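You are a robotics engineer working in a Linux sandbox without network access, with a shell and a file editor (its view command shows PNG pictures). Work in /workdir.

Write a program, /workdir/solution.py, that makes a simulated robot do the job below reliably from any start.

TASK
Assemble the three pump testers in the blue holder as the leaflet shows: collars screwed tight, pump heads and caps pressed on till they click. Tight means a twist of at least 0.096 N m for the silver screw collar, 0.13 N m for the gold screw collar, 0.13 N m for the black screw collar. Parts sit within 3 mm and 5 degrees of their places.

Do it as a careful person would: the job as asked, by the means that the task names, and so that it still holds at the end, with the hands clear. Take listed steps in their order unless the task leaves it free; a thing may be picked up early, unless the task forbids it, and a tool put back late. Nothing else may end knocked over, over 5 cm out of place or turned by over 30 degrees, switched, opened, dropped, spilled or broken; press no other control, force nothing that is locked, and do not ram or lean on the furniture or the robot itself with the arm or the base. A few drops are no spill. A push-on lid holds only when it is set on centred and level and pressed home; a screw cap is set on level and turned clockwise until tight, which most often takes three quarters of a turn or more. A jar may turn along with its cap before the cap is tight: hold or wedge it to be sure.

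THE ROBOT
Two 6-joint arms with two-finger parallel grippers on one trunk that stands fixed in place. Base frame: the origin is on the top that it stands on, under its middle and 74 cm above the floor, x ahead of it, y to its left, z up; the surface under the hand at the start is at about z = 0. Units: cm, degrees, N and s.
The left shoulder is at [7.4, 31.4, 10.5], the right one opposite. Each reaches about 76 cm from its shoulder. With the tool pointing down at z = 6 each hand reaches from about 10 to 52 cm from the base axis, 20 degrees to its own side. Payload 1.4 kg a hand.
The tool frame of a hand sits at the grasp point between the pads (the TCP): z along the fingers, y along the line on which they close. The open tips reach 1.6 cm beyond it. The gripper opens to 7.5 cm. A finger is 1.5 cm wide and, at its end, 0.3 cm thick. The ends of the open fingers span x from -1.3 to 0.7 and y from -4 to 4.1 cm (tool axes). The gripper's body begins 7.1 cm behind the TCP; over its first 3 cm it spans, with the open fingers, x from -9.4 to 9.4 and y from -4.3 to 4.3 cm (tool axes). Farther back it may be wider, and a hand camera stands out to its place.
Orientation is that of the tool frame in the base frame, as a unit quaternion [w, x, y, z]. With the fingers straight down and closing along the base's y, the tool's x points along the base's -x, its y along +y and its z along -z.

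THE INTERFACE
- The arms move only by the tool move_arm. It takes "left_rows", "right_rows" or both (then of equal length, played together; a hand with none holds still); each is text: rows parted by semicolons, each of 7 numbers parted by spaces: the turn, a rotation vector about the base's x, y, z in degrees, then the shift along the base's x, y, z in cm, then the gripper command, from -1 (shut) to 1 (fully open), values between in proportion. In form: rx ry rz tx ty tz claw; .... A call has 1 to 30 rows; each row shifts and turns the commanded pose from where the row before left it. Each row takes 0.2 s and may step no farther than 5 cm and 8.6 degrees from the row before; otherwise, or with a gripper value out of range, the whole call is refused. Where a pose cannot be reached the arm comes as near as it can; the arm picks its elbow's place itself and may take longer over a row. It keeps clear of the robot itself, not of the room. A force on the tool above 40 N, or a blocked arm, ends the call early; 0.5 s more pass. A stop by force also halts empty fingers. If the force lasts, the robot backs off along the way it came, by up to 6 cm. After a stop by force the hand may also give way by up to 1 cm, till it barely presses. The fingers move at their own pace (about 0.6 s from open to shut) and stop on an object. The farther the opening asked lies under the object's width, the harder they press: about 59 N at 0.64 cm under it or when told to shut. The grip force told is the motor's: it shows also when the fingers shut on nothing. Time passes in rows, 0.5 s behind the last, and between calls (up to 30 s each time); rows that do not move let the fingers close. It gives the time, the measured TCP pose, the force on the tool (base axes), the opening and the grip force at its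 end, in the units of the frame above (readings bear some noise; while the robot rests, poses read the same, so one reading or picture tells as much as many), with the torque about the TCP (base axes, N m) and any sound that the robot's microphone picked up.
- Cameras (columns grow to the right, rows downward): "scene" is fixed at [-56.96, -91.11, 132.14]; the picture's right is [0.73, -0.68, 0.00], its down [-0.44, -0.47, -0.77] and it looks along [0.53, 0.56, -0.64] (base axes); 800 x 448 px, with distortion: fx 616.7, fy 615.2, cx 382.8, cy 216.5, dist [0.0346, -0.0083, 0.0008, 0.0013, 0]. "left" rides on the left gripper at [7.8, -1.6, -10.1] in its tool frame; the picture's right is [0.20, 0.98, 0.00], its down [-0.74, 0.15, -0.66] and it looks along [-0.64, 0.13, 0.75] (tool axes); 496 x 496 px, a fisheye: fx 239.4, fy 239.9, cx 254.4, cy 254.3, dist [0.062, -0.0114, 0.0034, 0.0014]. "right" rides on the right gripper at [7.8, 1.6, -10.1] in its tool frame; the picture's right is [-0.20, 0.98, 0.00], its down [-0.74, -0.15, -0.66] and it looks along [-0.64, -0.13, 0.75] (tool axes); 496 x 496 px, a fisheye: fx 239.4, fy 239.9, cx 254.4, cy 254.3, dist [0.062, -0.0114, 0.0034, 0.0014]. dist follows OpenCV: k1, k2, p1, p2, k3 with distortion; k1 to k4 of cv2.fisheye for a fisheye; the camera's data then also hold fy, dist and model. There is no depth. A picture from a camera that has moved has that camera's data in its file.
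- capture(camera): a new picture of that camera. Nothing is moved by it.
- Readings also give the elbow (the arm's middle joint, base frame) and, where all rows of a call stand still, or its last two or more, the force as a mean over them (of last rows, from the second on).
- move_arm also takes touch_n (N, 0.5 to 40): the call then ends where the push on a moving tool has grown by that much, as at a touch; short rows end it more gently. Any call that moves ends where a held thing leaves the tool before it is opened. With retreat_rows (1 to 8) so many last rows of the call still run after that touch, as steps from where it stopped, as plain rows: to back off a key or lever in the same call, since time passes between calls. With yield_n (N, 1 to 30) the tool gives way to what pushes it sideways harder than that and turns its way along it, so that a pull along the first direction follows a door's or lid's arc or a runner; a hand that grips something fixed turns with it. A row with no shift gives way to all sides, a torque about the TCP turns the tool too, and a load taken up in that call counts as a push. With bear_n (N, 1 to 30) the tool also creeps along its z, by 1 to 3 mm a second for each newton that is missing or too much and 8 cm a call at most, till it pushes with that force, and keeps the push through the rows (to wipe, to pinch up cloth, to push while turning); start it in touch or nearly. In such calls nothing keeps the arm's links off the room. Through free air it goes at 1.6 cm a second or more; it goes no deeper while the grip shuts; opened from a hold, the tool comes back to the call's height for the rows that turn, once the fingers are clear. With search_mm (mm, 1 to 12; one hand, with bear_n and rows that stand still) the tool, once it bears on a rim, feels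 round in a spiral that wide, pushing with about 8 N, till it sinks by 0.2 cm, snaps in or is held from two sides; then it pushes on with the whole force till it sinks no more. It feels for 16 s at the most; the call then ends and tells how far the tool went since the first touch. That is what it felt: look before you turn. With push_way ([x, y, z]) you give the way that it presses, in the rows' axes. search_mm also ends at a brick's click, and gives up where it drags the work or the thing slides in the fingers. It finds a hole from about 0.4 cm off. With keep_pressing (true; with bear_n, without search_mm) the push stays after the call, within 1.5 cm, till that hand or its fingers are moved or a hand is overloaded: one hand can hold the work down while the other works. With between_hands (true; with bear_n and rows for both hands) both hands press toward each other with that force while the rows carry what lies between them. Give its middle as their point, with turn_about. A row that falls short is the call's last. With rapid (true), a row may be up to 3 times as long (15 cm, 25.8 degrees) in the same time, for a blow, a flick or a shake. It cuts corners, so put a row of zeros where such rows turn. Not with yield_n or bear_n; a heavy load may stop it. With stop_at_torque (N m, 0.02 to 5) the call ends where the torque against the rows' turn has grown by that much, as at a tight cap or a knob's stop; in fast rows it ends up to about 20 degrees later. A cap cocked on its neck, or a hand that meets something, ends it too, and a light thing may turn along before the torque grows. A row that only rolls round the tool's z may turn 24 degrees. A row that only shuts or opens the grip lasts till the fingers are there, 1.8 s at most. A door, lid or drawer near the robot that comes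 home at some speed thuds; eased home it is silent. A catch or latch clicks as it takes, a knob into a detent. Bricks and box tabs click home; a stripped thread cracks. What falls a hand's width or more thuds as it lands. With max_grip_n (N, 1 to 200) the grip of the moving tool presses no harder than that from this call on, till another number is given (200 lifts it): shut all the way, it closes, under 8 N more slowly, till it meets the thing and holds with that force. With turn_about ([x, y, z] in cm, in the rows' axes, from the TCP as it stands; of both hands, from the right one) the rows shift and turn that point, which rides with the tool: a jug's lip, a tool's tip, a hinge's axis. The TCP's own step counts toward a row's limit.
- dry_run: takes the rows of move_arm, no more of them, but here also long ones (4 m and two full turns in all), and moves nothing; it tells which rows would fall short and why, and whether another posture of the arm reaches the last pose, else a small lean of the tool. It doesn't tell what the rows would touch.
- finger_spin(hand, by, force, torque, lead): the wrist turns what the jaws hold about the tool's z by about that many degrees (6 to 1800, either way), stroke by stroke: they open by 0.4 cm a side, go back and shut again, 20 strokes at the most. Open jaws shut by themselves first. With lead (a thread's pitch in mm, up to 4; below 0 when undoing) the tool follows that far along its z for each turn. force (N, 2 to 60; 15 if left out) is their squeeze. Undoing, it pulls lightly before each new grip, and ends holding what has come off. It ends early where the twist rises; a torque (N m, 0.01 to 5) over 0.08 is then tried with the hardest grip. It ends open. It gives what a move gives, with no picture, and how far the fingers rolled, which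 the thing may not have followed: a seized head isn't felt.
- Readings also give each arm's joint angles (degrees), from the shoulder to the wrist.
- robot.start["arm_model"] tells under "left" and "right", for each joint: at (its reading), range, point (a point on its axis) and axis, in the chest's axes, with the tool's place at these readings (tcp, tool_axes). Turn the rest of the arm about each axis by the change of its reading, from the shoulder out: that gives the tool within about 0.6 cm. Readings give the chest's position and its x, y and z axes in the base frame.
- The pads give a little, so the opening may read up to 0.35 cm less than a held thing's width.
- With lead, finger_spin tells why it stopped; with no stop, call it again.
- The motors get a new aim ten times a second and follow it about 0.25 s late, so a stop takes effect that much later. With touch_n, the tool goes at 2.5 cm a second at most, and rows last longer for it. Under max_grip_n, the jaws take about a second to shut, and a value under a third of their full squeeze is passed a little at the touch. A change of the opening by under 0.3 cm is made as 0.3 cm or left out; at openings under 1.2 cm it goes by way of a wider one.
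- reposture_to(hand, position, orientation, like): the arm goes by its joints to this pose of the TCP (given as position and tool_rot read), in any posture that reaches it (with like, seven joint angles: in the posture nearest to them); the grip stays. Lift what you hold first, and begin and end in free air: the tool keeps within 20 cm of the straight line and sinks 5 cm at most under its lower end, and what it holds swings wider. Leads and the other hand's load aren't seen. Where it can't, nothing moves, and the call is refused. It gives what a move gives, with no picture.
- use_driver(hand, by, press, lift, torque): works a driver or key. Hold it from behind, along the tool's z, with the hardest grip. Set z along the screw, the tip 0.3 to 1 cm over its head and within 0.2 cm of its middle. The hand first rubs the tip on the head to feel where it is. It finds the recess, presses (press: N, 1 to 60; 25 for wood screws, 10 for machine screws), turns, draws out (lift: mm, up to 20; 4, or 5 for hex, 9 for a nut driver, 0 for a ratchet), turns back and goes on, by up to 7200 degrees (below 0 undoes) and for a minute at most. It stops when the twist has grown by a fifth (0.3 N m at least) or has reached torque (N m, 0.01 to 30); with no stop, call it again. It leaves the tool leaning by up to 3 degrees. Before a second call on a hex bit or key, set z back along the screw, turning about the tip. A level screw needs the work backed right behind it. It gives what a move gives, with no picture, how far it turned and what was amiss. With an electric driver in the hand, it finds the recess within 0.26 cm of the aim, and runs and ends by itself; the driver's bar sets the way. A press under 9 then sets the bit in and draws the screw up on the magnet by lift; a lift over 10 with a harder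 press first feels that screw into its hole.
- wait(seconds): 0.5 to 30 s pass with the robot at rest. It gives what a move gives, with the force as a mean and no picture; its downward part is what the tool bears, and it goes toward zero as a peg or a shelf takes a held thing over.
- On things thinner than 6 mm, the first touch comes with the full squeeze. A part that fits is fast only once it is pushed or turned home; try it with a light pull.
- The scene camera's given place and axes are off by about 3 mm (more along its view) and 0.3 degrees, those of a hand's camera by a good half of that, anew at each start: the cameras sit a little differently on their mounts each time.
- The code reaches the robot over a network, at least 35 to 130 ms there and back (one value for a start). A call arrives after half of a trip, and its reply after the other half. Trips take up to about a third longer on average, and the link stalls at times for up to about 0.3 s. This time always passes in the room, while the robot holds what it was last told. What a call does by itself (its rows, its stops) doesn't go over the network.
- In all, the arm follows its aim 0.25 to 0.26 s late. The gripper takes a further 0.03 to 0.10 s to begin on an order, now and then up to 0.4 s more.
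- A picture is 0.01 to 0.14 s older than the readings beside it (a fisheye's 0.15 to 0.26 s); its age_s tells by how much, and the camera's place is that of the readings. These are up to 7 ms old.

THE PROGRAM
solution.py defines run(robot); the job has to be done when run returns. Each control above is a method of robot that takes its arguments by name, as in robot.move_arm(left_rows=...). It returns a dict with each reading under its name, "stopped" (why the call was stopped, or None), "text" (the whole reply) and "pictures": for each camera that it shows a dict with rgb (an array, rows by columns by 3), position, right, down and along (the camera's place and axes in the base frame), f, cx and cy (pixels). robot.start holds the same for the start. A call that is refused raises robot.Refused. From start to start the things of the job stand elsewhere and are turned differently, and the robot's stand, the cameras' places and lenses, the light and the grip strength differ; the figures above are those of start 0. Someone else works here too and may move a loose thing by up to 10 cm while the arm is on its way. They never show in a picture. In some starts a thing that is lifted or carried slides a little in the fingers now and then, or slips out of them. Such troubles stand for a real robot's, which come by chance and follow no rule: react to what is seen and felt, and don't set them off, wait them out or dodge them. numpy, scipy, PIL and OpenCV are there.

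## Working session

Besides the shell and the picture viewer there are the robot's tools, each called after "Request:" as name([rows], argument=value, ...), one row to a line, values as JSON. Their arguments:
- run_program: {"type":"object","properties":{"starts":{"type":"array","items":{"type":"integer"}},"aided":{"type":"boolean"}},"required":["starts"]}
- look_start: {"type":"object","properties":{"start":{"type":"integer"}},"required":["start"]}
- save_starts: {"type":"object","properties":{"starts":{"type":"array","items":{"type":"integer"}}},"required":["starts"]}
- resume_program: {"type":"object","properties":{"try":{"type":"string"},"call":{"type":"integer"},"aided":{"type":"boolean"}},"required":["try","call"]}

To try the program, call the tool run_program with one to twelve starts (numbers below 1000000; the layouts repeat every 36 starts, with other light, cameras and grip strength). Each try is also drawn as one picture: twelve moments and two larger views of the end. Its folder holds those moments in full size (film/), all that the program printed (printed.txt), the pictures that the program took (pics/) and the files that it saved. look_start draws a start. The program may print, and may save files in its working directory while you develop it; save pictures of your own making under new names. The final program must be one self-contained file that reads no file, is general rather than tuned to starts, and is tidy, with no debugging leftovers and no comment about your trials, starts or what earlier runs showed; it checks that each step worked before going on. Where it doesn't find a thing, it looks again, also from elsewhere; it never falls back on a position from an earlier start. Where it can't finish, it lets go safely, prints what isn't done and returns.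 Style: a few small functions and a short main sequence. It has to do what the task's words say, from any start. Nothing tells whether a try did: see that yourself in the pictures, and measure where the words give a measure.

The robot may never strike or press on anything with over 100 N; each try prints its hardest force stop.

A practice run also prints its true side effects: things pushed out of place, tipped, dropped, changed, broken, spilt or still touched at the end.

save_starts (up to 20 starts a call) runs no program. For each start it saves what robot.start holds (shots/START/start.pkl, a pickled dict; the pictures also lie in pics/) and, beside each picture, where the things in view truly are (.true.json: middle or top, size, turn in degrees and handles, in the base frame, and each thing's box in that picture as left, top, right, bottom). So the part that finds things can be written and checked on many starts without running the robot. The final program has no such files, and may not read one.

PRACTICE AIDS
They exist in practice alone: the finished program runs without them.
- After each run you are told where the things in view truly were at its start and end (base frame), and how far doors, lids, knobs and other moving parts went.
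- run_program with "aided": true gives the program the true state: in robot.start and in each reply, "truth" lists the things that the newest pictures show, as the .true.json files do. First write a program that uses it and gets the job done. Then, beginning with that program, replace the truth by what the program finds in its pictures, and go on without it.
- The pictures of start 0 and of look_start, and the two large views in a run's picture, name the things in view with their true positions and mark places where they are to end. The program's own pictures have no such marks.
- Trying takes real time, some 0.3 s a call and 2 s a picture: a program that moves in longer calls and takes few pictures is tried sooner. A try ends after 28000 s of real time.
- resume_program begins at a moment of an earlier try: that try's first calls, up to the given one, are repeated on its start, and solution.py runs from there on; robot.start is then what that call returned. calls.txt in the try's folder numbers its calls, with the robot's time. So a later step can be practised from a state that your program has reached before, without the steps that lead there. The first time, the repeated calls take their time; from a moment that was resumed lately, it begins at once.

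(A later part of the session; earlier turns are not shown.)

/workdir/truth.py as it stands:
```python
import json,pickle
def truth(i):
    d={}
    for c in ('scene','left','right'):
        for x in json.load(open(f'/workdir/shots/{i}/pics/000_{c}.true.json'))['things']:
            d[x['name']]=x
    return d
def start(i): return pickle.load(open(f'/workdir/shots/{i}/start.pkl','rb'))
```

```bash
cd /workdir; ls runs/003_start0 runs/003_start0/pics runs/003_start0/film; head -c 3500 runs/003_start0/printed.txt; head -20 runs/003_start0/calls.txt | cut -c1-200
```

```text
runs/003_start0:
calls.txt
film
film.png
pics
printed.txt
solution.py

runs/003_start0/film:
00_0s.png
01_5s.png
02_5s.png
03_12s.png
04_17s.png
05_17s.png
06_23s.png
07_23s.png
08_28s.png
09_34s.png
10_34s.png
11_36s.png

runs/003_start0/pics:
000_left.json
000_left.png
000_right.json
000_right.png
000_scene.json
000_scene.png
004_right.json
004_right.png
007_right.json
007_right.png
009_right.json
009_right.png
011_right.json
011_right.png
020_left.json
020_left.png
024_left.json
024_left.png
029_left.json
029_left.png
034_left.json
034_left.png
038_left.json
038_left.png
043_left.json
043_left.png
/workdir/runs/003_start0 ['.link', 'solution.py', 'printed.txt', 'pics'] 3.13.15 (main, Aug  5 2026, 12:25:43) [GCC 15.3.0] True
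['Refused', 'start']
right go [ 30. -29.  25.] err [ 6.99 -0.38 -8.9 ] [0.6 0.3 0.1] None 1.2 [] 0.74
clock: 1.2
left_position: [22.26, 50.92, 12.87]
left_tool_rot: [0.005, -0.003, 1.0, 0.01]
left_contact_force: [0.3, 0.5, 0.8]
left_moment: [0.04, -0.04, 0.03]
left_width: 7.49
left_finger_force: 0.1
left_joint angles: [-45.2, 3.7, 0.0, 99.9, 75.2, 90.3, -44.9]
left_elbow: [8.61, 32.58, 36.8]
right_position: [36.99, -29.38, 16.1]
right_tool_rot: [-0.003, -0.001, 1.0, 0.005]
right_contact_force: [2.3, -0.3, 1.8]
right_moment: [0.03, -0.05, 0.01]
right_width: 7.49
right_finger_force: 0.1
right_joint angles: [0.7, 19.3, 0.0, 73.7, 87.2, 89.4, 0.6]
right_elbow: [16.7, -29.9, 35.39]
right hand out of reach, approached as far as the arm can: row 3 (row 3: joint 4 at its end (1 is at the shoulder); short by 2.8 cm and 0.0 degrees)
right joints allow a turn about the tool's z of: [120.0, -120.0]
chest position: [0.01, -0.01, 10.51]
chest axes: [[1.0, 0.0, 0.0], [0.0, 1.0, 0.0], [0.0, 0.0, 1.0]]
dict_keys(['stopped', 'text', 'clock', 'left_position', 'left_tool_rot', 'left_contact_force', 'left_moment', 'left_width', 'left_finger_force', 'left_joint angles', 'left_elbow', 'right_position', 'right_tool_rot', 'right_contact_force', 'right_moment', 'right_width', 'right_finger_force', 'right_joint angles', 'right_elbow', 'right hand out of reach, approached as far as the arm can', "right joints allow a turn about the tool's z of", 'chest position', 'chest axes', 'truth', 'pictures'])
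right go [ 30. -12.  25.] err [ 6.52 -8.03 -8.92] [0.9 0.  0. ] None 2.8 [] 0.94
right go [ 36. -14.  20.] err [ 6.28 -7.55 -9.22] [0.9 1.6 0.1] None 4.2 [] 0.8
right go [ 33. -14.  12.] err [ 6.37 -7.81 -8.98] [0.8 1.2 0.4] None 5.3 [] 0.69
right go [36. -2. 20.] err [ 6.31 -7.99 -8.82] [1.3 0.2 0.4] None 6.9 [] 0.88
right go [33. -2. 12.] err [ 6.3  -7.97 -9.44] [0.4 1.7 0.4] None 8.1 [] 1.25
taken dict_keys(['stopped', 'text', 'taken', 'truth', 'pictures'])
right go [ 30. -12.  25.] err [ 6.25 -7.86 -8.91] [ 0.3 -0.5 -0.3] None 9.9 [] 1.06
right go [ 25. -30.  25.] err [ 6.4  -7.87 -9.13] [0.  1.6 0.1] None 11.9 [] 1.16
left go [22. 50. 22.] err [ 0.04  0.44 -3.99] [ 1.1 -0.6  0.1] None 13.0 [] 1.02
left go [22. 50. 22.] err [ 0.06  0.47 -3.99] [ 1.1 -0.7  0.1] None 13.8 [] 0.42
left go [31. 20. 22.] err [-0.2   1.08 -4.17] [-0.5 -1.1 -0.6] None 16.5 [] 1.48
left go [31. 20. 22.] err [-0.21  1.09 -4.17] [-0.5 -1.  -0.5] None 17.2 [] 0.42
left go [31. 20. 22.] err [-0.21  1.09 -4.17] [-0.5 -1.  -0.5] None 18.0 [] 0.46
left go [33. 27. 22.] err [-0.29  0.93 -4.24] [-0.1 -1.1  0. ] None 19.2 [] 0.72
left go [33. 27. 10.] err [ 4.8   0.64 -0.33] [ -1.  -16.    0.1] None 20.5 [] 1.04
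left go [33. 27. 18.] err [-0.26  1.04 -4.14] [-0.1 -1.4  0.2] None 21.7 [] 0.95
left go [33. 20. 18.] err [-0.23  1.12 -4.19] [-0.6 -1.3 -0.2] None 22.9 [] 0.66
left go [33. 20. 10.] err [0.08 1.03 2.31] [-0.8 -2.1 -0.3] stopped in row 3 (left hand): the arm was blocked (forearm on something outside); the commanded pose is now the measured one 23.9 [] 1.0
left go [33. 20. 19.] err [-0.09  1.05 -0.9 ] [-0.9 -2.5 -0.5] None 25.1 [] 0.64
left go [31. 49. 19.] err [ 0.16 -3.81 -1.07] [ 0.1 -2.5  0. ] None 27.4 [] 1.27
left go [31. 49. 19.] err [ 0.17 -3.81 -1.07] [ 0.1 -2.5  0. ] None 28.1 [] 0.45
left go [31. 49. 19.] err [ 0.17 -3.81 -1.07] [ 0.1 -2.5  0. ] None 28.91 1.2 s move_arm
2 2.8 s move_arm
3 4.2 s move_arm
4 4.2 s capture
5 5.3 s move_arm
6 5.4 s capture
7 6.9 s move_arm
8 7.0 s capture
9 8.1 s move_arm
10 8.2 s capture
11 9.9 s move_arm
12 11.9 s move_arm
13 13.0 s move_arm
14 13.8 s move_arm
15 16.5 s move_arm
16 17.2 s move_arm
17 17.3 s capture
18 18.0 s move_arm
19 19.2 s move_arm
20 20.5 s move_arm
```

```bash
cd /workdir; cat > mont.py <<'E'
import cv2,sys,numpy as np
def mont(files,out,cols=3,scale=1.0,rot=False):
    ims=[]
    for f in files:
        im=cv2.imread(f) if isinstance(f,str) else f
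        if rot: im=im[::-1,::-1].copy()
        im=cv2.resize(im,None,fx=scale,fy=scale,interpolation=cv2.INTER_CUBIC if scale>1 else cv2.INTER_AREA)
        if isinstance(f,str): cv2.putText(im,f.split('/')[-1][:-4],(3,14),0,0.5,(0,255,255),1)
        ims.append(im)
    h=max(i.shape[0] for i in ims);w=max(i.shape[1] for i in ims)
    ims=[cv2.copyMakeBorder(i,0,h-i.shape[0],0,w-i.shape[1],0) for i in ims]
    while len(ims)%cols: ims.append(np.zeros_like(ims[0]))
    cv2.imwrite(out,np.vstack([np.hstack(ims[r:r+cols]) for r in range(0,len(ims),cols)]))
if __name__=='__main__':
    mont(sys.argv[5:],sys.argv[1],int(sys.argv[2]),float(sys.argv[3]),sys.argv[4]=='r')
E
cd runs/003_start0/pics; python3 /workdir/mont.py /workdir/v/a.png 4 1 r 004_right.png 009_right.png 011_right.png 020_left.png 024_left.png 034_left.png 038_left.png 043_left.png
```

```text
(no output)
```

View /workdir/v/a.png

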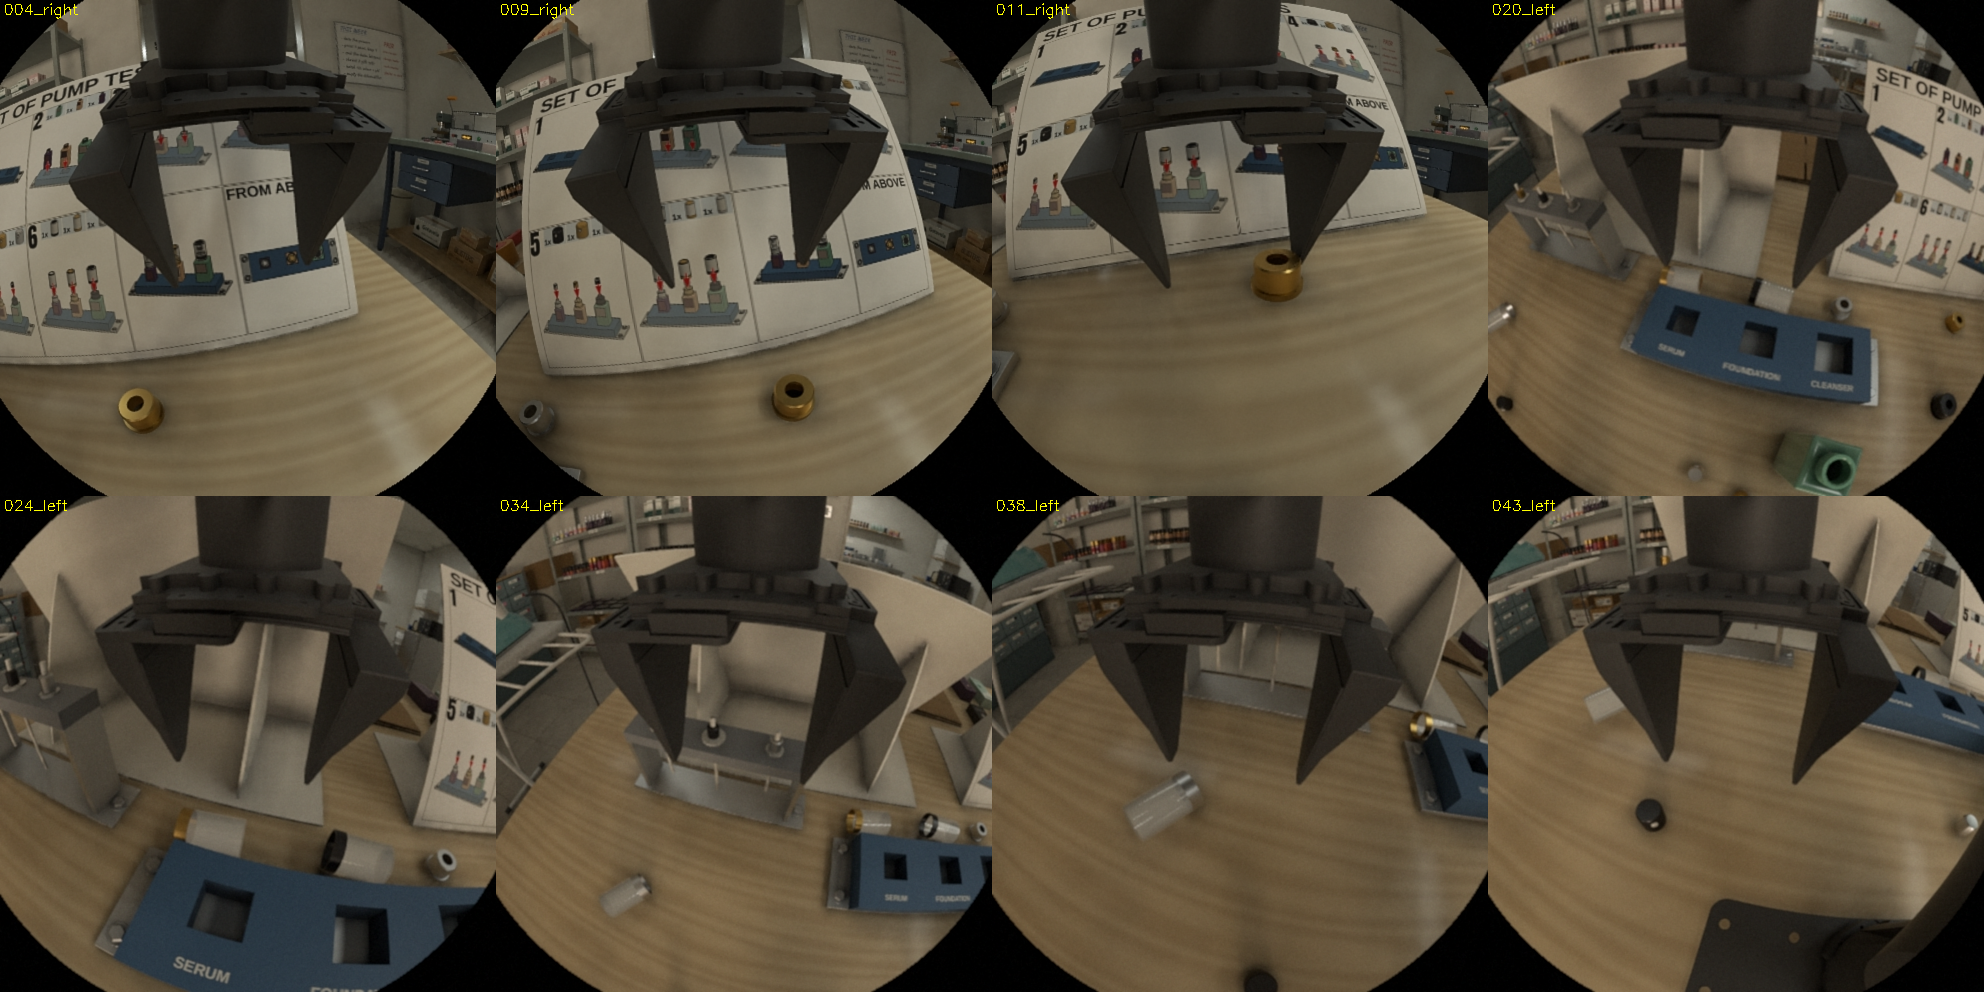

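```bash
cd /workdir; cat > t1.py <<'E'
from truth import *
import numpy as np
from scipy.spatial.transform import Rotation as Rot
np.set_printoptions(precision=3,suppress=True,linewidth=150)
def fk(m,q):
    R=np.eye(3);t=np.zeros(3);P=[];A=[]
    for i in range(7):
        a=np.array(m['axis'][i]);p=np.array(m['point'][i])
        P.append(R@p+t);A.append(R@a)
        Ri=Rot.from_rotvec(a*np.radians(q[i]-m['at'][i])).as_matrix()
        t=R@(p-Ri@p)+t;R=R@Ri
    return R@np.array(m['tcp'])+t,R@np.array(m['tool_axes']).T,np.array(P),np.array(A)
for i in (0,1,8,20):
    s=start(i)
    for h in ('left','right'):
        m=s['arm_model'][h]
        p,R,P,A=fk(m,[0,0,0,90,90,90,0])
        print(i,h,s['chest position'],p,R.ravel());
        if i==0: print(P,A)
        c=s['pictures'][h]; q=s[h+'_tool_rot'];Rt=Rot.from_quat([*q[1:],q[0]]).as_matrix()
        print('  cam',Rt.T@(c['position']-s[h+'_position']),Rt.T@c['right'],Rt.T@c['along'],c['f'],c['fy'],c['cx'],c['cy'],c['dist'])
E
python3 t1.py; cd runs/003_start0/film; python3 /workdir/mont.py /workdir/v/a.png 2 1 n 05_17s.png 07_23s.png
```

```text
0 left [0.01, -0.01, 10.51] [28.101 29.997  8.374] [-1. -0.  0. -0.  1. -0.  0. -0. -1.]
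[[ 6.    30.    -4.09 ]
 [ 8.001 30.001  0.   ]
 [ 8.001 30.001  0.   ]
 [ 8.003 29.996 26.404]
 [32.502 29.999 32.403]
 [36.453 30.001 25.   ]
 [32.498 30.    21.47 ]] [[ 0.  0. -1.]
 [-0.  1.  0.]
 [ 0.  0.  0.]
 [-0.  1.  0.]
 [-0.  1. -0.]
 [ 1.  0. -0.]
 [-0.  0.  1.]]
  cam [  7.84   -1.613 -10.054] [0.201 0.98  0.003] [-0.644  0.13   0.754] 239.4 239.9 254.4 254.3 [ 0.062 -0.011  0.003  0.001]
0 right [0.01, -0.01, 10.51] [ 28.1   -29.997   8.376] [-1.  0.  0.  0.  1.  0. -0.  0. -1.]
[[  6.    -30.     -4.09 ]
 [  8.    -29.998  -0.   ]
 [  8.    -29.998  -0.   ]
 [  7.999 -30.001  26.4  ]
 [ 32.497 -29.995  32.407]
 [ 36.452 -29.999  25.007]
 [ 32.493 -30.003  21.474]] [[ 0.  0.  1.]
 [ 0.  1.  0.]
 [ 0.  0.  0.]
 [ 0.  1. -0.]
 [ 0.  1. -0.]
 [-1.  0. -0.]
 [ 0.  0. -1.]]
  cam [  7.728   1.547 -10.117] [-0.203  0.979 -0.   ] [-0.643 -0.133  0.755] 239.4 239.9 254.4 254.3 [ 0.062 -0.011  0.003  0.001]
1 left [-0.0, -0.02, 10.51] [28.099 29.994  8.381] [-1.  0.  0.  0.  1. -0. -0. -0. -1.]
  cam [  7.763  -1.547 -10.075] [0.201 0.979 0.001] [-0.643  0.132  0.754] 239.4 239.9 254.4 254.3 [ 0.062 -0.011  0.003  0.001]
1 right [-0.0, -0.02, 10.51] [ 28.101 -29.996   8.371] [-1. -0.  0. -0.  1. -0.  0. -0. -1.]
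  cam [  7.808   1.57  -10.1  ] [-0.204  0.979 -0.001] [-0.642 -0.133  0.755] 239.4 239.9 254.4 254.3 [ 0.062 -0.011  0.003  0.001]
8 left [-0.0, 0.01, 10.49] [28.105 30.002  8.372] [-1.  0. -0.  0.  1. -0. -0. -0. -1.]
  cam [  7.717  -1.676 -10.074] [0.205 0.979 0.   ] [-0.643  0.134  0.754] 239.4 239.9 254.4 254.3 [ 0.062 -0.011  0.003  0.001]
8 right [-0.0, 0.01, 10.49] [ 28.098 -29.997   8.368] [-1.  0. -0.  0.  1.  0.  0.  0. -1.]
  cam [  7.709   1.651 -10.097] [-0.201  0.98  -0.001] [-0.644 -0.131  0.754] 239.4 239.9 254.4 254.3 [ 0.062 -0.011  0.003  0.001]
20 left [-0.01, 0.01, 10.5] [28.1   29.997  8.377] [-1. -0.  0. -0.  1. -0. -0. -0. -1.]
  cam [  7.711  -1.652 -10.082] [0.202 0.979 0.   ] [-0.642  0.133  0.755] 239.4 239.9 254.4 254.3 [ 0.062 -0.011  0.003  0.001]
20 right [-0.01, 0.01, 10.5] [ 28.095 -29.997   8.37 ] [-1. -0.  0.  0.  1. -0. -0. -0. -1.]
  cam [  7.764   1.626 -10.065] [-0.204  0.979  0.001] [-0.644 -0.135  0.753] 239.4 239.9 254.4 254.3 [ 0.062 -0.011  0.003  0.001]
```

View /workdir/runs/003_start0/film.png

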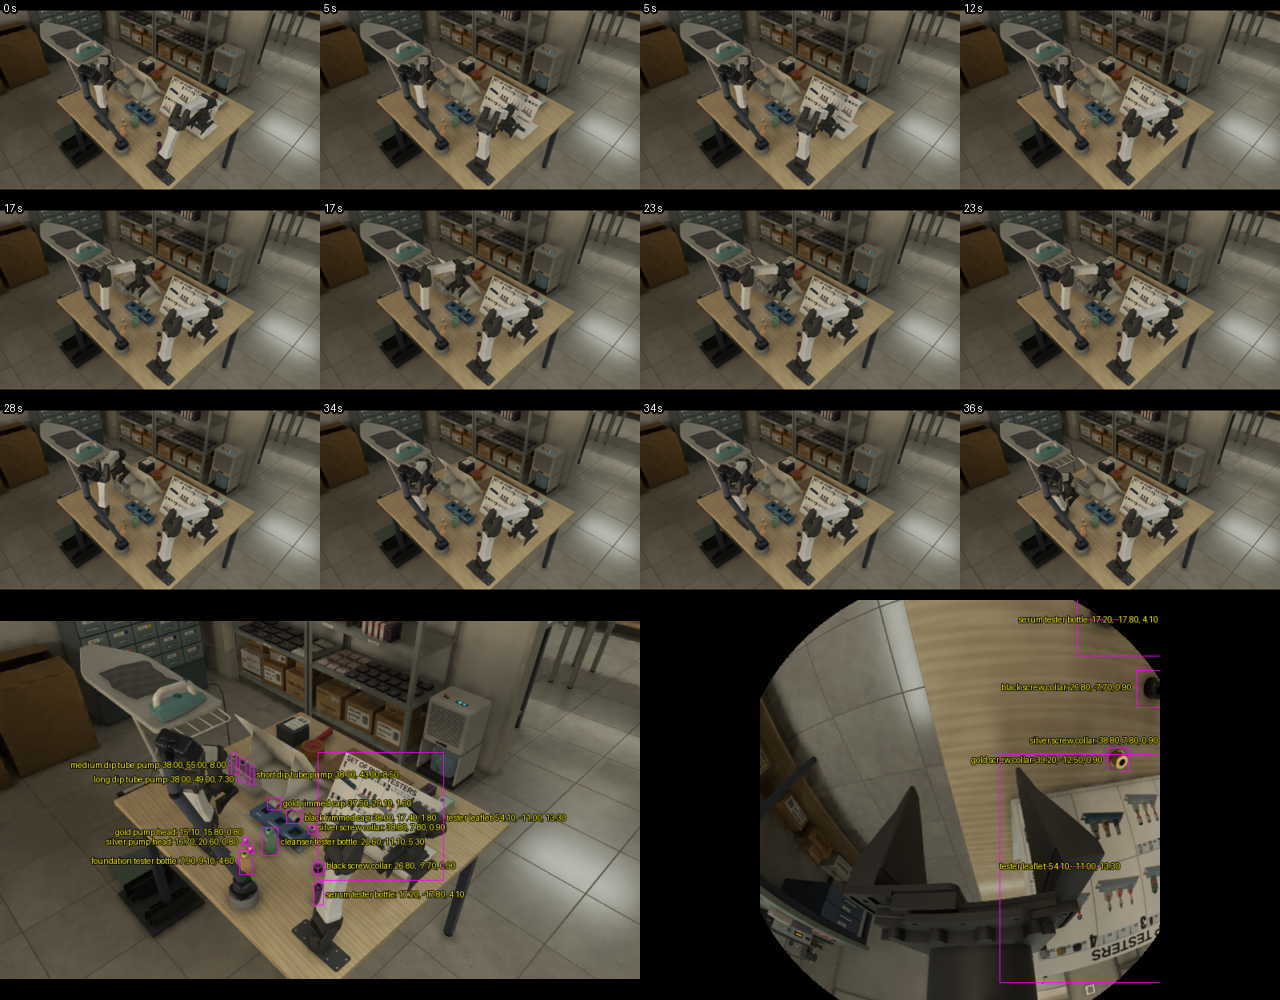

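```bash
cd /workdir; cat > geo.py <<'E'
import numpy as np,cv2
from scipy.spatial.transform import Rotation as Rot
np.set_printoptions(precision=3,suppress=True,linewidth=170)
def camR(c): return np.array([c['right'],c['down'],c['along']]).T
def project(c,P,R=None,t=None):
    R=camR(c) if R is None else R; t=np.array(c['position']) if t is None else t
    X=(np.asarray(P,float)-t)@R; k=c['dist']
    if c['model']=='fisheye':
        r=np.hypot(X[...,0],X[...,1])+1e-12;th=np.arctan2(r,X[...,2]);t2=th*th
        s=th*(1+t2*(k[0]+t2*(k[1]+t2*(k[2]+t2*k[3]))))/r
        x,y=X[...,0]*s,X[...,1]*s
    else:
        a,b=X[...,0]/X[...,2],X[...,1]/X[...,2];r2=a*a+b*b;s=1+r2*(k[0]+r2*(k[1]+r2*k[4]))
        x=a*s+2*k[2]*a*b+k[3]*(r2+2*a*a);y=b*s+k[2]*(r2+2*b*b)+2*k[3]*a*b
    return np.stack([c['f']*x+c['cx'],c['fy']*y+c['cy']],-1)
def rays(c,uv):
    uv=np.asarray(uv,float);x=(uv[...,0]-c['cx'])/c['f'];y=(uv[...,1]-c['cy'])/c['fy'];k=c['dist']
    if c['model']=='fisheye':
        d=np.hypot(x,y)+1e-12;th=d.copy()
        for _ in range(12):
            t2=th*th;th=d/(1+t2*(k[0]+t2*(k[1]+t2*(k[2]+t2*k[3]))))
        v=np.stack([x/d*np.sin(th),y/d*np.sin(th),np.cos(th)],-1)
    else:
        a,b=x.copy(),y.copy()
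        for _ in range(8):
            r2=a*a+b*b;s=1+r2*(k[0]+r2*(k[1]+r2*k[4]))
            a,b=(x-2*k[2]*a*b-k[3]*(r2+2*a*a))/s,(y-k[2]*(r2+2*b*b)-2*k[3]*a*b)/s
        v=np.stack([a,b,np.ones_like(a)],-1);v/=np.linalg.norm(v,axis=-1,keepdims=True)
    return v
def ortho(c,z,xr,yr,s,R=None,t=None):
    X,Y=np.meshgrid(np.arange(xr[1],xr[0],-1/s),np.arange(yr[1],yr[0],-1/s),indexing='ij')
    uv=project(c,np.stack([X,Y,np.full_like(X,z)],-1),R,t).astype(np.float32)
    return cv2.remap(c['rgb'],uv[...,0],uv[...,1],cv2.INTER_CUBIC)
E
cat > t2.py <<'E'
from truth import *
from geo import *
from mont import mont
ims=[]
for i in (1,4,9,10,15,22):
    s=start(i);c=s['pictures']['scene'];d=truth(i)
    o=np.array(d['medium dip tube pump']['centre'])-[38,55,8]
    u=project(c,o+[40,36,8]).astype(int)
    im=cv2.getRectSubPix(c['rgb'],(290,220),(float(u[0]),float(u[1])))
    ims.append(im[...,::-1])
mont(ims,'v/a.png',3,2.2)
E
python3 t2.py
```

```text
(no output)
```

View /workdir/v/a.png

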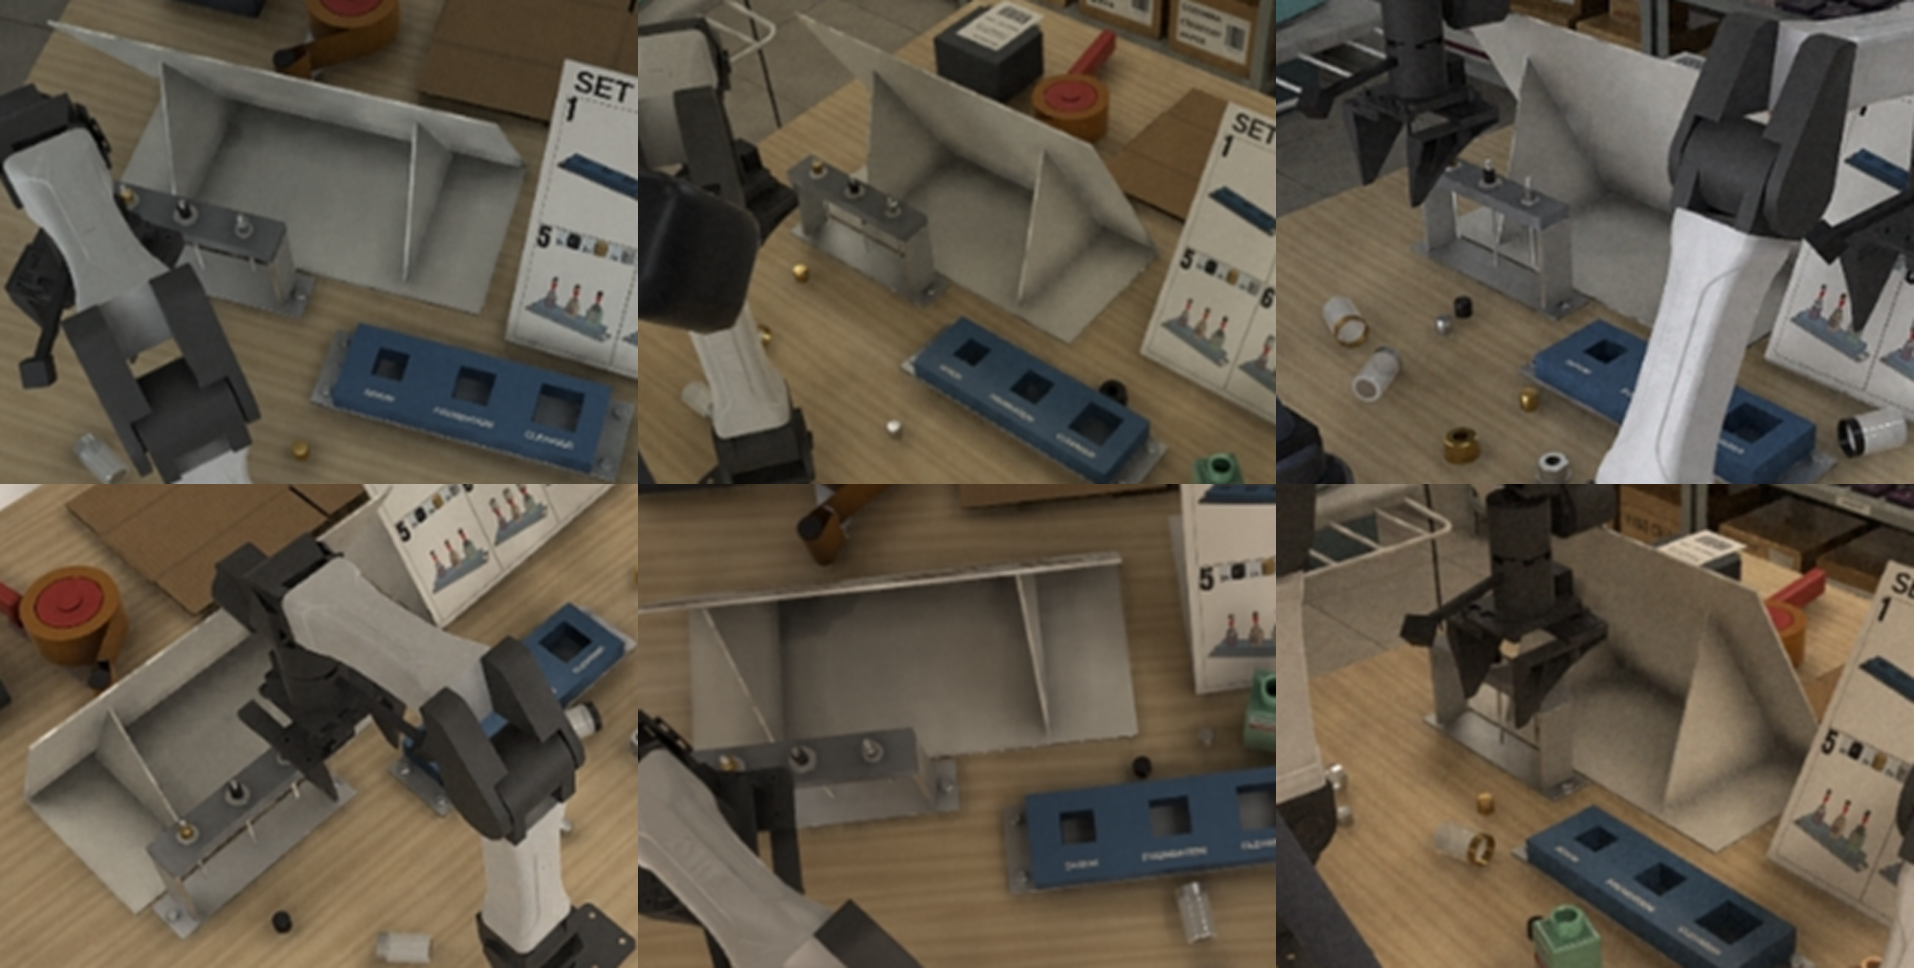

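```bash
cd /workdir; cat > kin.py <<'E'
import numpy as np
from scipy.spatial.transform import Rotation as Rot
SIDE={'left':1,'right':-1}
DOWN=np.diag([-1.,1,-1])
LO=np.radians([-148,-88,2,-88,2,-118]);HI=np.radians([148,118,175,88,178,118])
TOOL=np.array([4.4,0,16.626])
def rot(ax,a):
    a=np.asarray(a,float);c,s=np.cos(a),np.sin(a);R=np.zeros(a.shape+(3,3));i,j=(ax+1)%3,(ax+2)%3
    R[...,ax,ax]=1;R[...,i,i]=R[...,j,j]=c;R[...,j,i]=s;R[...,i,j]=-s
    return R
def quat(q): return Rot.from_quat([q[1],q[2],q[3],q[0]]).as_matrix()
def rv(v): return Rot.from_rotvec(v).as_matrix()
def lg(R): return Rot.from_matrix(R).as_rotvec()
def joints(r,h):
    j=np.delete(np.array(r[h+'_joint angles'],float),2)
    if h=='left': j=j*[-1,1,1,1,-1,-1]+[0,0,0,0,180,0]
    return np.radians(j)
def links(h,q):
    q=np.asarray(q,float);q1,q2,q3,q4,q5,q6=np.moveaxis(q,-1,0)
    R1=rot(2,q1);P1=np.broadcast_to([6,30.*SIDE[h],10.5],R1.shape[:-1])
    R2=R1@rot(1,q2);P2=P1+R1@[2,0,0]
    R3=R1@rot(1,q2+q3-np.pi/2);P3=P2+R2@[0,0,26.4]
    R4=R1@rot(1,q2+q3+q4-np.pi);P4=P3+R3@[24.5,0,6]
    R5=R4@rot(0,np.pi/2-q5);P5=P4+R4@[0,0,-7.4]
    R6=R5@DOWN@rot(2,q6);P6=P5+R6@TOOL
    return [P1,P2,P3,P4,P5,P6],[R1,R2,R3,R4,R5,R6]
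def fk(h,q):
    P,R=links(h,q);return P[5],R[5]
def jac(h,q):
    P,R=links(h,q)
    A=np.array([R[0][:,2],R[1][:,1],R[2][:,1],R[3][:,1],-R[3][:,0],R[5][:,2]]);O=np.array([*P[:5],P[4]])
    return np.vstack([np.cross(A,P[5]-O).T,A.T])
def ik(h,p,R):
    W=p-R@TOOL-[6,30.*SIDE[h],10.5]
    q1=np.arctan2(W[...,1],W[...,0]);L=rot(2,-q1)@R;z=L[...,2]
    s=np.arctan2(-z[...,0],-z[...,2]);q5=np.pi/2-np.arcsin(np.clip(z[...,1],-1,1))
    M=DOWN@rot(0,q5-np.pi/2)@rot(1,-s)@L;q6=np.arctan2(M[...,1,0],M[...,0,0])
    r=np.hypot(W[...,0],W[...,1])-2+7.4*np.sin(s);u=W[...,2]+7.4*np.cos(s)
    a,b=26.4,np.hypot(24.5,6);d=np.hypot(r,u)
    with np.errstate(invalid='ignore'):
        bend=np.arccos((d*d-a*a-b*b)/(2*a*b))
    q2=np.arctan2(r,u)-np.arctan2(b*np.sin(bend),a+b*np.cos(bend));q3=bend+np.arctan2(6,24.5)
    return np.stack([q1,q2,q3,s+np.pi-q2-q3,q5,q6],-1)
def margin(q): return np.nan_to_num(np.minimum(q-LO,HI-q).min(-1),nan=-9)
def tool(yaw,tilt=0,roll=0):
    return rot(2,np.radians(yaw))@rot(1,-np.radians(tilt))@rot(0,np.radians(roll))@DOWN
E
cat > t3.py <<'E'
from truth import *
from geo import *
from kin import *
from mont import mont
for i in (0,8):
  s=start(i)
  for h in SIDE:
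    q=joints(s,h);p,R=fk(h,q);print(p-s[h+'_position'],np.degrees(lg(R@quat(s[h+'_tool_rot']).T)),np.degrees(ik(h,p,R)-q))
q=np.radians([20,30,80,40,60,-50]);print(np.degrees(ik('left',*fk('left',q))))
ims=[]
for i,h in ((7,'left'),(9,'left'),(22,'left'),(14,'right'),(8,'right'),(28,'left'),(19,'right'),(30,'right')):
    s=start(i);c=s['pictures']['scene'];q=joints(s,h);P,R=links(h,q)
    u=project(c,P[4]+[0,0,-1]);k=2.4
    im=cv2.getRectSubPix(c['rgb'],(200,220),(float(u[0]),float(u[1])))[...,::-1]
    im=cv2.resize(im,None,fx=k,fy=k,interpolation=cv2.INTER_CUBIC);im=(255*(im/255)**0.6).astype(np.uint8)
    T=lambda X:tuple(((project(c,X)-u+[100,110])*k).astype(int))
    for a,b in ((P[2],P[3]),(P[3],P[4]),(P[4],P[4]+R[3]@[10,0,0]),(P[4],P[5]+R[5]@[-4.4,0,0])): cv2.line(im,T(a),T(b),(0,255,255),1)
    for X in ([0,0,0],[7.8,-1.6*SIDE[h],-10.1],[-9.4,4.3,-7.1],[-9.4,-4.3,-7.1],[9.4,4.3,-7.1],[9.4,-4.3,-7.1],[0,4,1.6],[0,-4,1.6]): cv2.circle(im,T(P[5]+R[5]@X),3,(0,0,255),-1)
    ims.append(im)
mont(ims,'v/a.png',4,1)
E
python3 t3.py
```

```text
[ 0.016  0.012 -0.024] [-0.084 -0.062 -0.042] [0. 0. 0. 0. 0. 0.]
[-0.002 -0.016  0.016] [0.115 0.046 0.006] [-0.  0.  0.  0.  0. -0.]
[ 0.026 -0.018  0.025] [-0.035  0.018  0.014] [ 0.  0.  0. -0.  0.  0.]
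[-0.018 -0.002 -0.036] [0.02  0.103 0.025] [-0. -0.  0. -0.  0. -0.]
[ 20.  30.  80.  40.  60. -50.]
```

View /workdir/v/a.png

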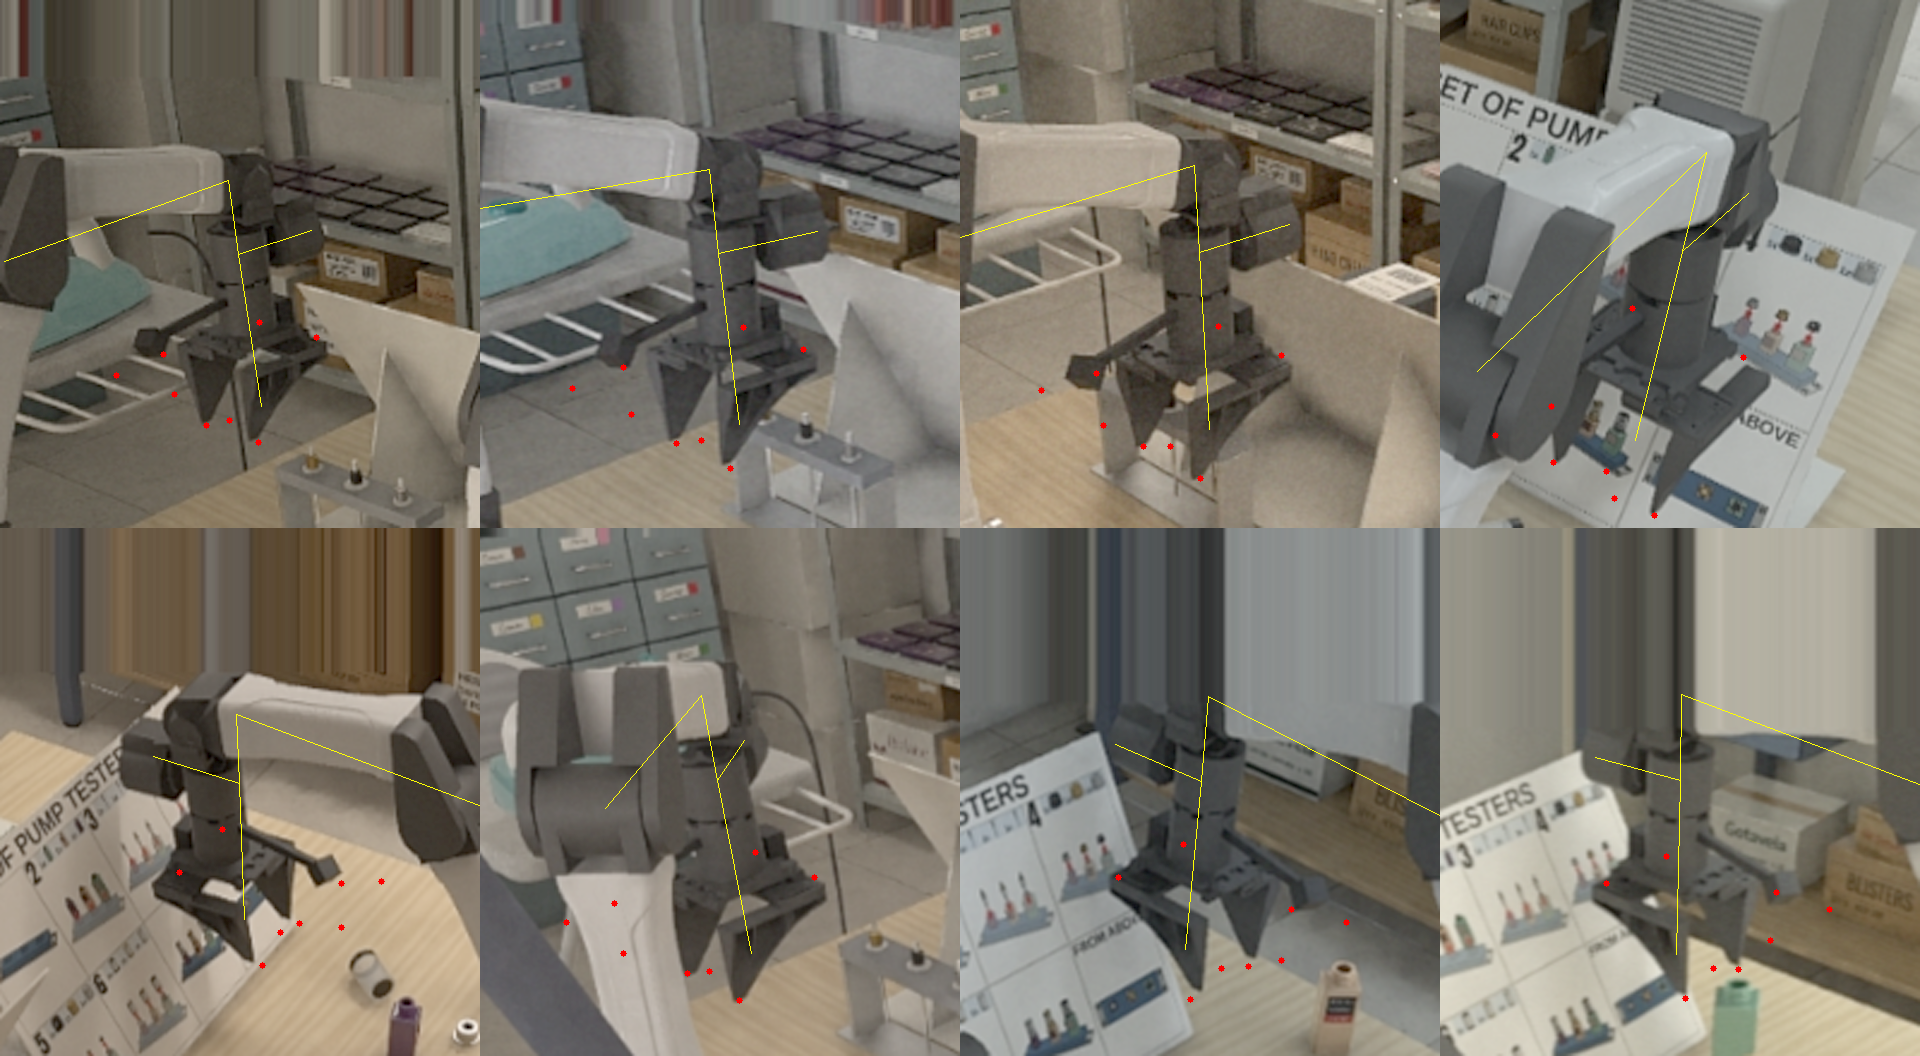

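```bash
cd /workdir; cat > dev.py <<'E'
import numpy as np,pickle,time
from kin import *
from geo import *
CAM={h:(np.array([7.76,-1.6*s,-10.08]),) for h,s in SIDE.items()}
def mountR(h):
    s=SIDE[h];r=np.array([0.202*s,0.979,0]);a=np.array([-0.643,0.133*s,0.754]);r/=np.linalg.norm(r);a-=r*(r@a);a/=np.linalg.norm(a)
    return np.array([r,np.cross(a,r),a]).T
class Arm:
    def __init__(s,robot,h,log):
        s.r=robot;s.h=h;s.last=robot.start;s.log=log;s.g=1
        s.qc=joints(robot.start,h)
    def send(s,qs,g=None,**k):
        if g is not None: s.g=g
        rows=[];p,R=fk(s.h,s.qc)
        for q in qs:
            p2,R2=fk(s.h,q);rows.append(' '.join('%.4f'%v for v in [*np.degrees(lg(R2@R.T)),*(p2-p),s.g]));p,R=p2,R2
        s.qc=np.array(qs[-1])
        for i in range(0,len(rows),30):
            s.last=r=s.r.move_arm(**{s.h+'_rows':';'.join(rows[i:i+30])},**k)
            odd=[l for l in r['text'].split('\n') if not l.startswith(('left_','right_','chest','clock')) and 'joints allow' not in l]
            if odd or r['stopped']: print('!!',odd,r['stopped'])
        s.log.append(dict(kind='move',h=s.h,qc=s.qc.copy(),r={k:v for k,v in r.items() if k not in('truth','pictures')}))
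        return r
    def goq(s,q,g=None,**k):
        for n in range(1,200):
            qs=s.qc+(q-s.qc)*np.linspace(0,1,n+1)[:,None];p,R=fk(s.h,qs)
            if np.linalg.norm(np.diff(p,axis=0),axis=1).max()<4 and np.degrees(np.linalg.norm(lg(R[1:]@R[:-1].transpose(0,2,1)),axis=1)).max()<8: break
        return s.send(list(qs[1:])+[q],g,**k)
    def snap(s,cam=None):
        r=s.r.capture(camera=cam or s.h)
        s.log.append(dict(kind='pic',h=cam or s.h,qc=s.qc.copy(),r=s.last and {k:v for k,v in s.last.items() if k not in('truth','pictures')},c=r['pictures'][cam or s.h],truth=r.get('truth')))
def body(h,q):
    P,R=links(h,q);out=[]
    for X in ([0,4,1.6],[0,-4,1.6],[9,0,-9],[-9.4,5,-7],[-9.4,-5,-7]): out.append(P[5]+R[5]@np.array(X,float))
    out+=[P[4]+R[3]@np.array([10.,0,-3]),P[4]+R[3]@np.array([10.,0,3]),P[3]+R[3]@np.array([5.,0,3])]
    return np.stack(out,-2)
E
cat > mkviews.py <<'E'
from dev import *
from truth import *
c=start(8)['pictures']['left']
rng=np.random.default_rng(0)
def free(h,q):
    B=body(h,q)
    lim=np.where(B[...,2]<31,39,70)
    return ((B[...,2]>15)&(B[...,0]<lim)&(B[...,0]>12)&(B[...,1]*SIDE[h]>-14)).all(-1)
out={}
for h in SIDE:
    q=rng.uniform(LO+0.15,HI-0.1,(400000,6));q[:,0]=-SIDE[h]*rng.uniform(-0.1,1.3,len(q));q[:,1]=rng.uniform(-0.7,0.9,len(q));q[:,2]=rng.uniform(0.5,2.4,len(q));q[:,4]=rng.uniform(0.8,2.3,len(q))
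    q=q[free(h,q)];p,R=fk(h,q);t=p+R@CAM[h][0];Rc=R@mountR(h)
    X=np.array([[26,15,2],[26,-15,2],[36,15,2],[36,-15,2]],float)
    uv=project(c,(X[None]-t[:,None])@Rc,np.eye(3),np.zeros(3))
    ok=((uv[...,1]<215)&(uv[...,1]>10)&(np.hypot(uv[...,0]-254,uv[...,1]-254)<245)).all(1)&(np.linalg.norm(t-[31,0,2],axis=1)<42)&(t[:,2]>18)
    q=q[ok];print(h,len(q),np.degrees(q.min(0)),np.degrees(q.max(0)))
    sel=[0]
    for _ in range(21): sel.append(np.argmax(np.min(np.linalg.norm((q[:,None]-q[sel])*[1,1,1,1,1,.6],axis=2),1)))
    q=list(q[sel]);cur=home=np.radians([-25*SIDE[h],-10,100,70,90,0]);seq=[]
    ln=lambda a,b:free(h,a+(b-a)*np.linspace(0,1,30)[:,None]).all()
    while q:
        k=np.argmin([np.abs(x-cur).sum()+100*(not ln(cur,x)) for x in q]);x=q.pop(k)
        if ln(cur,x): seq.append(x);cur=x
    print(len(seq),ln(cur,home),free(h,home));out[h]=seq
pickle.dump(out,open('views.pkl','wb'))
E
python3 mkviews.py
cat > solution.py <<'E'
import sys;sys.path.insert(0,'/workdir')
from dev import *
def run(robot):
    log=[];V=pickle.load(open('/workdir/views.pkl','rb'))
    A={h:Arm(robot,h,log) for h in SIDE}
    try:
        for h,a in A.items():
            a.goq(np.radians([0,-10,100,80,90,0]))
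        for h,a in A.items():
            home=np.radians([-25*SIDE[h],-10,100,70,90,0])
            a.goq(home)
            for q in V[h]: a.goq(q);a.snap()
            a.goq(home)
            a.goq(np.radians([0,-10,100,70,90,0]))
        a=A['left'];p=np.array([30,8,17.]);R=tool(-40,30)
        a.goq(ik('left',p,R));a.snap()
        for ax in range(3):
            for d in [1]*6+[-1]*8+[1]*2:
                p[ax]+=0.2*d;a.send([ik('left',p,R)])
            a.snap()
        a.goq(np.radians([0,-10,100,70,90,0]))
        a=A['right']
        for y in (-13,-23,-33):
            for x,z in ((40,18),(43,27)):
                a.goq(ik('right',np.array([x,y,z*1.]),tool(0,70)));a.snap()
        a.goq(np.radians([0,-10,100,70,90,0]))
        # look at the left gripper
        a.goq(ik('right',np.array([28,-8,27.]),tool(90,80)))
        b=A['left']
        for yaw,g in ((-90,1),(-10,1),(-10,-1),(-150,-1)):
            b.goq(ik('left',np.array([26,13,16.]),tool(-50,8)@rot(2,np.radians(-yaw-50))),g);b.send([b.qc]*3);a.last=b.last;a.snap();b.snap()
    finally: pickle.dump(log,open('log.pkl','wb'))
E
python3 -c "
from dev import *
for y in (-13,-23,-33):
    for x,z in ((40,18),(43,27)): q=ik('right',np.array([x,y,z*1.]),tool(0,70));print(np.degrees(q),body('right',q)[:,[0,2]].round(0).tolist())
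print(np.degrees(ik('right',np.array([28,-8,27.]),tool(90,80))),np.degrees(ik('left',np.array([30,8,17.]),tool(-40,30))))
for yaw in (-90,-10,-150): print(np.degrees(ik('left',np.array([26,13,16.]),tool(-50,8)@rot(2,np.radians(-yaw-50)))))
"
```

```text
left 376 [-74.255 -39.973  60.213  36.876  51.386 -94.785] [  5.626  22.708 130.173  82.267 131.395 111.963]
22 True True
right 340 [  -5.572  -39.912   65.284   39.292   46.347 -108.69 ] [ 74.313  12.936 129.355  82.003 129.469 111.105]
22 True True
[ 40.533 -15.976 130.853   0.712 127.639  16.302] [[42.0, 17.0], [42.0, 17.0], [28.0, 13.0], [37.0, 29.0], [37.0, 29.0], [31.0, 36.0], [27.0, 38.0], [20.0, 37.0]]
[ 36.611 -11.392 107.183  18.599 124.084  14.257] [[45.0, 26.0], [45.0, 26.0], [31.0, 22.0], [40.0, 38.0], [40.0, 38.0], [34.0, 45.0], [30.0, 47.0], [23.0, 46.0]]
[ 19.396 -29.158 139.908   0.35  108.184   6.867] [[42.0, 17.0], [42.0, 17.0], [28.0, 13.0], [37.0, 29.0], [37.0, 29.0], [32.0, 36.0], [27.0, 38.0], [18.0, 36.0]]
[ 17.01  -21.829 115.437  17.23  105.956   5.973] [[45.0, 26.0], [45.0, 26.0], [31.0, 22.0], [40.0, 38.0], [40.0, 38.0], [35.0, 45.0], [30.0, 47.0], [21.0, 45.0]]
[ -8.581 -31.854 141.41    0.653  81.94   -2.954] [[42.0, 17.0], [42.0, 17.0], [28.0, 13.0], [37.0, 29.0], [37.0, 29.0], [32.0, 36.0], [27.0, 38.0], [18.0, 36.0]]
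[ -7.469 -23.789 116.778  17.168  82.983  -2.568] [[45.0, 26.0], [45.0, 26.0], [31.0, 22.0], [40.0, 38.0], [40.0, 38.0], [35.0, 45.0], [30.0, 47.0], [21.0, 45.0]]
[ 16.198 -23.062 119.113  26.246  18.965 -30.871] [-42.913  -5.763 102.138  53.657  88.544  -2.523]
[-46.67   -2.337  98.389  75.961  90.463  43.297]
[-34.974  -0.301  96.392  76.179  92.068 -25.113]
[-49.848 -11.421 107.645  75.776  90.021 100.15 ]
```

```bash
cd /workdir; sed -i 's/((40,18),(43,27))/((45,20),(48,28))/; s/\[28,-8,27.\]/[28,-5,27.]/' solution.py
```

```text
(no output)
```

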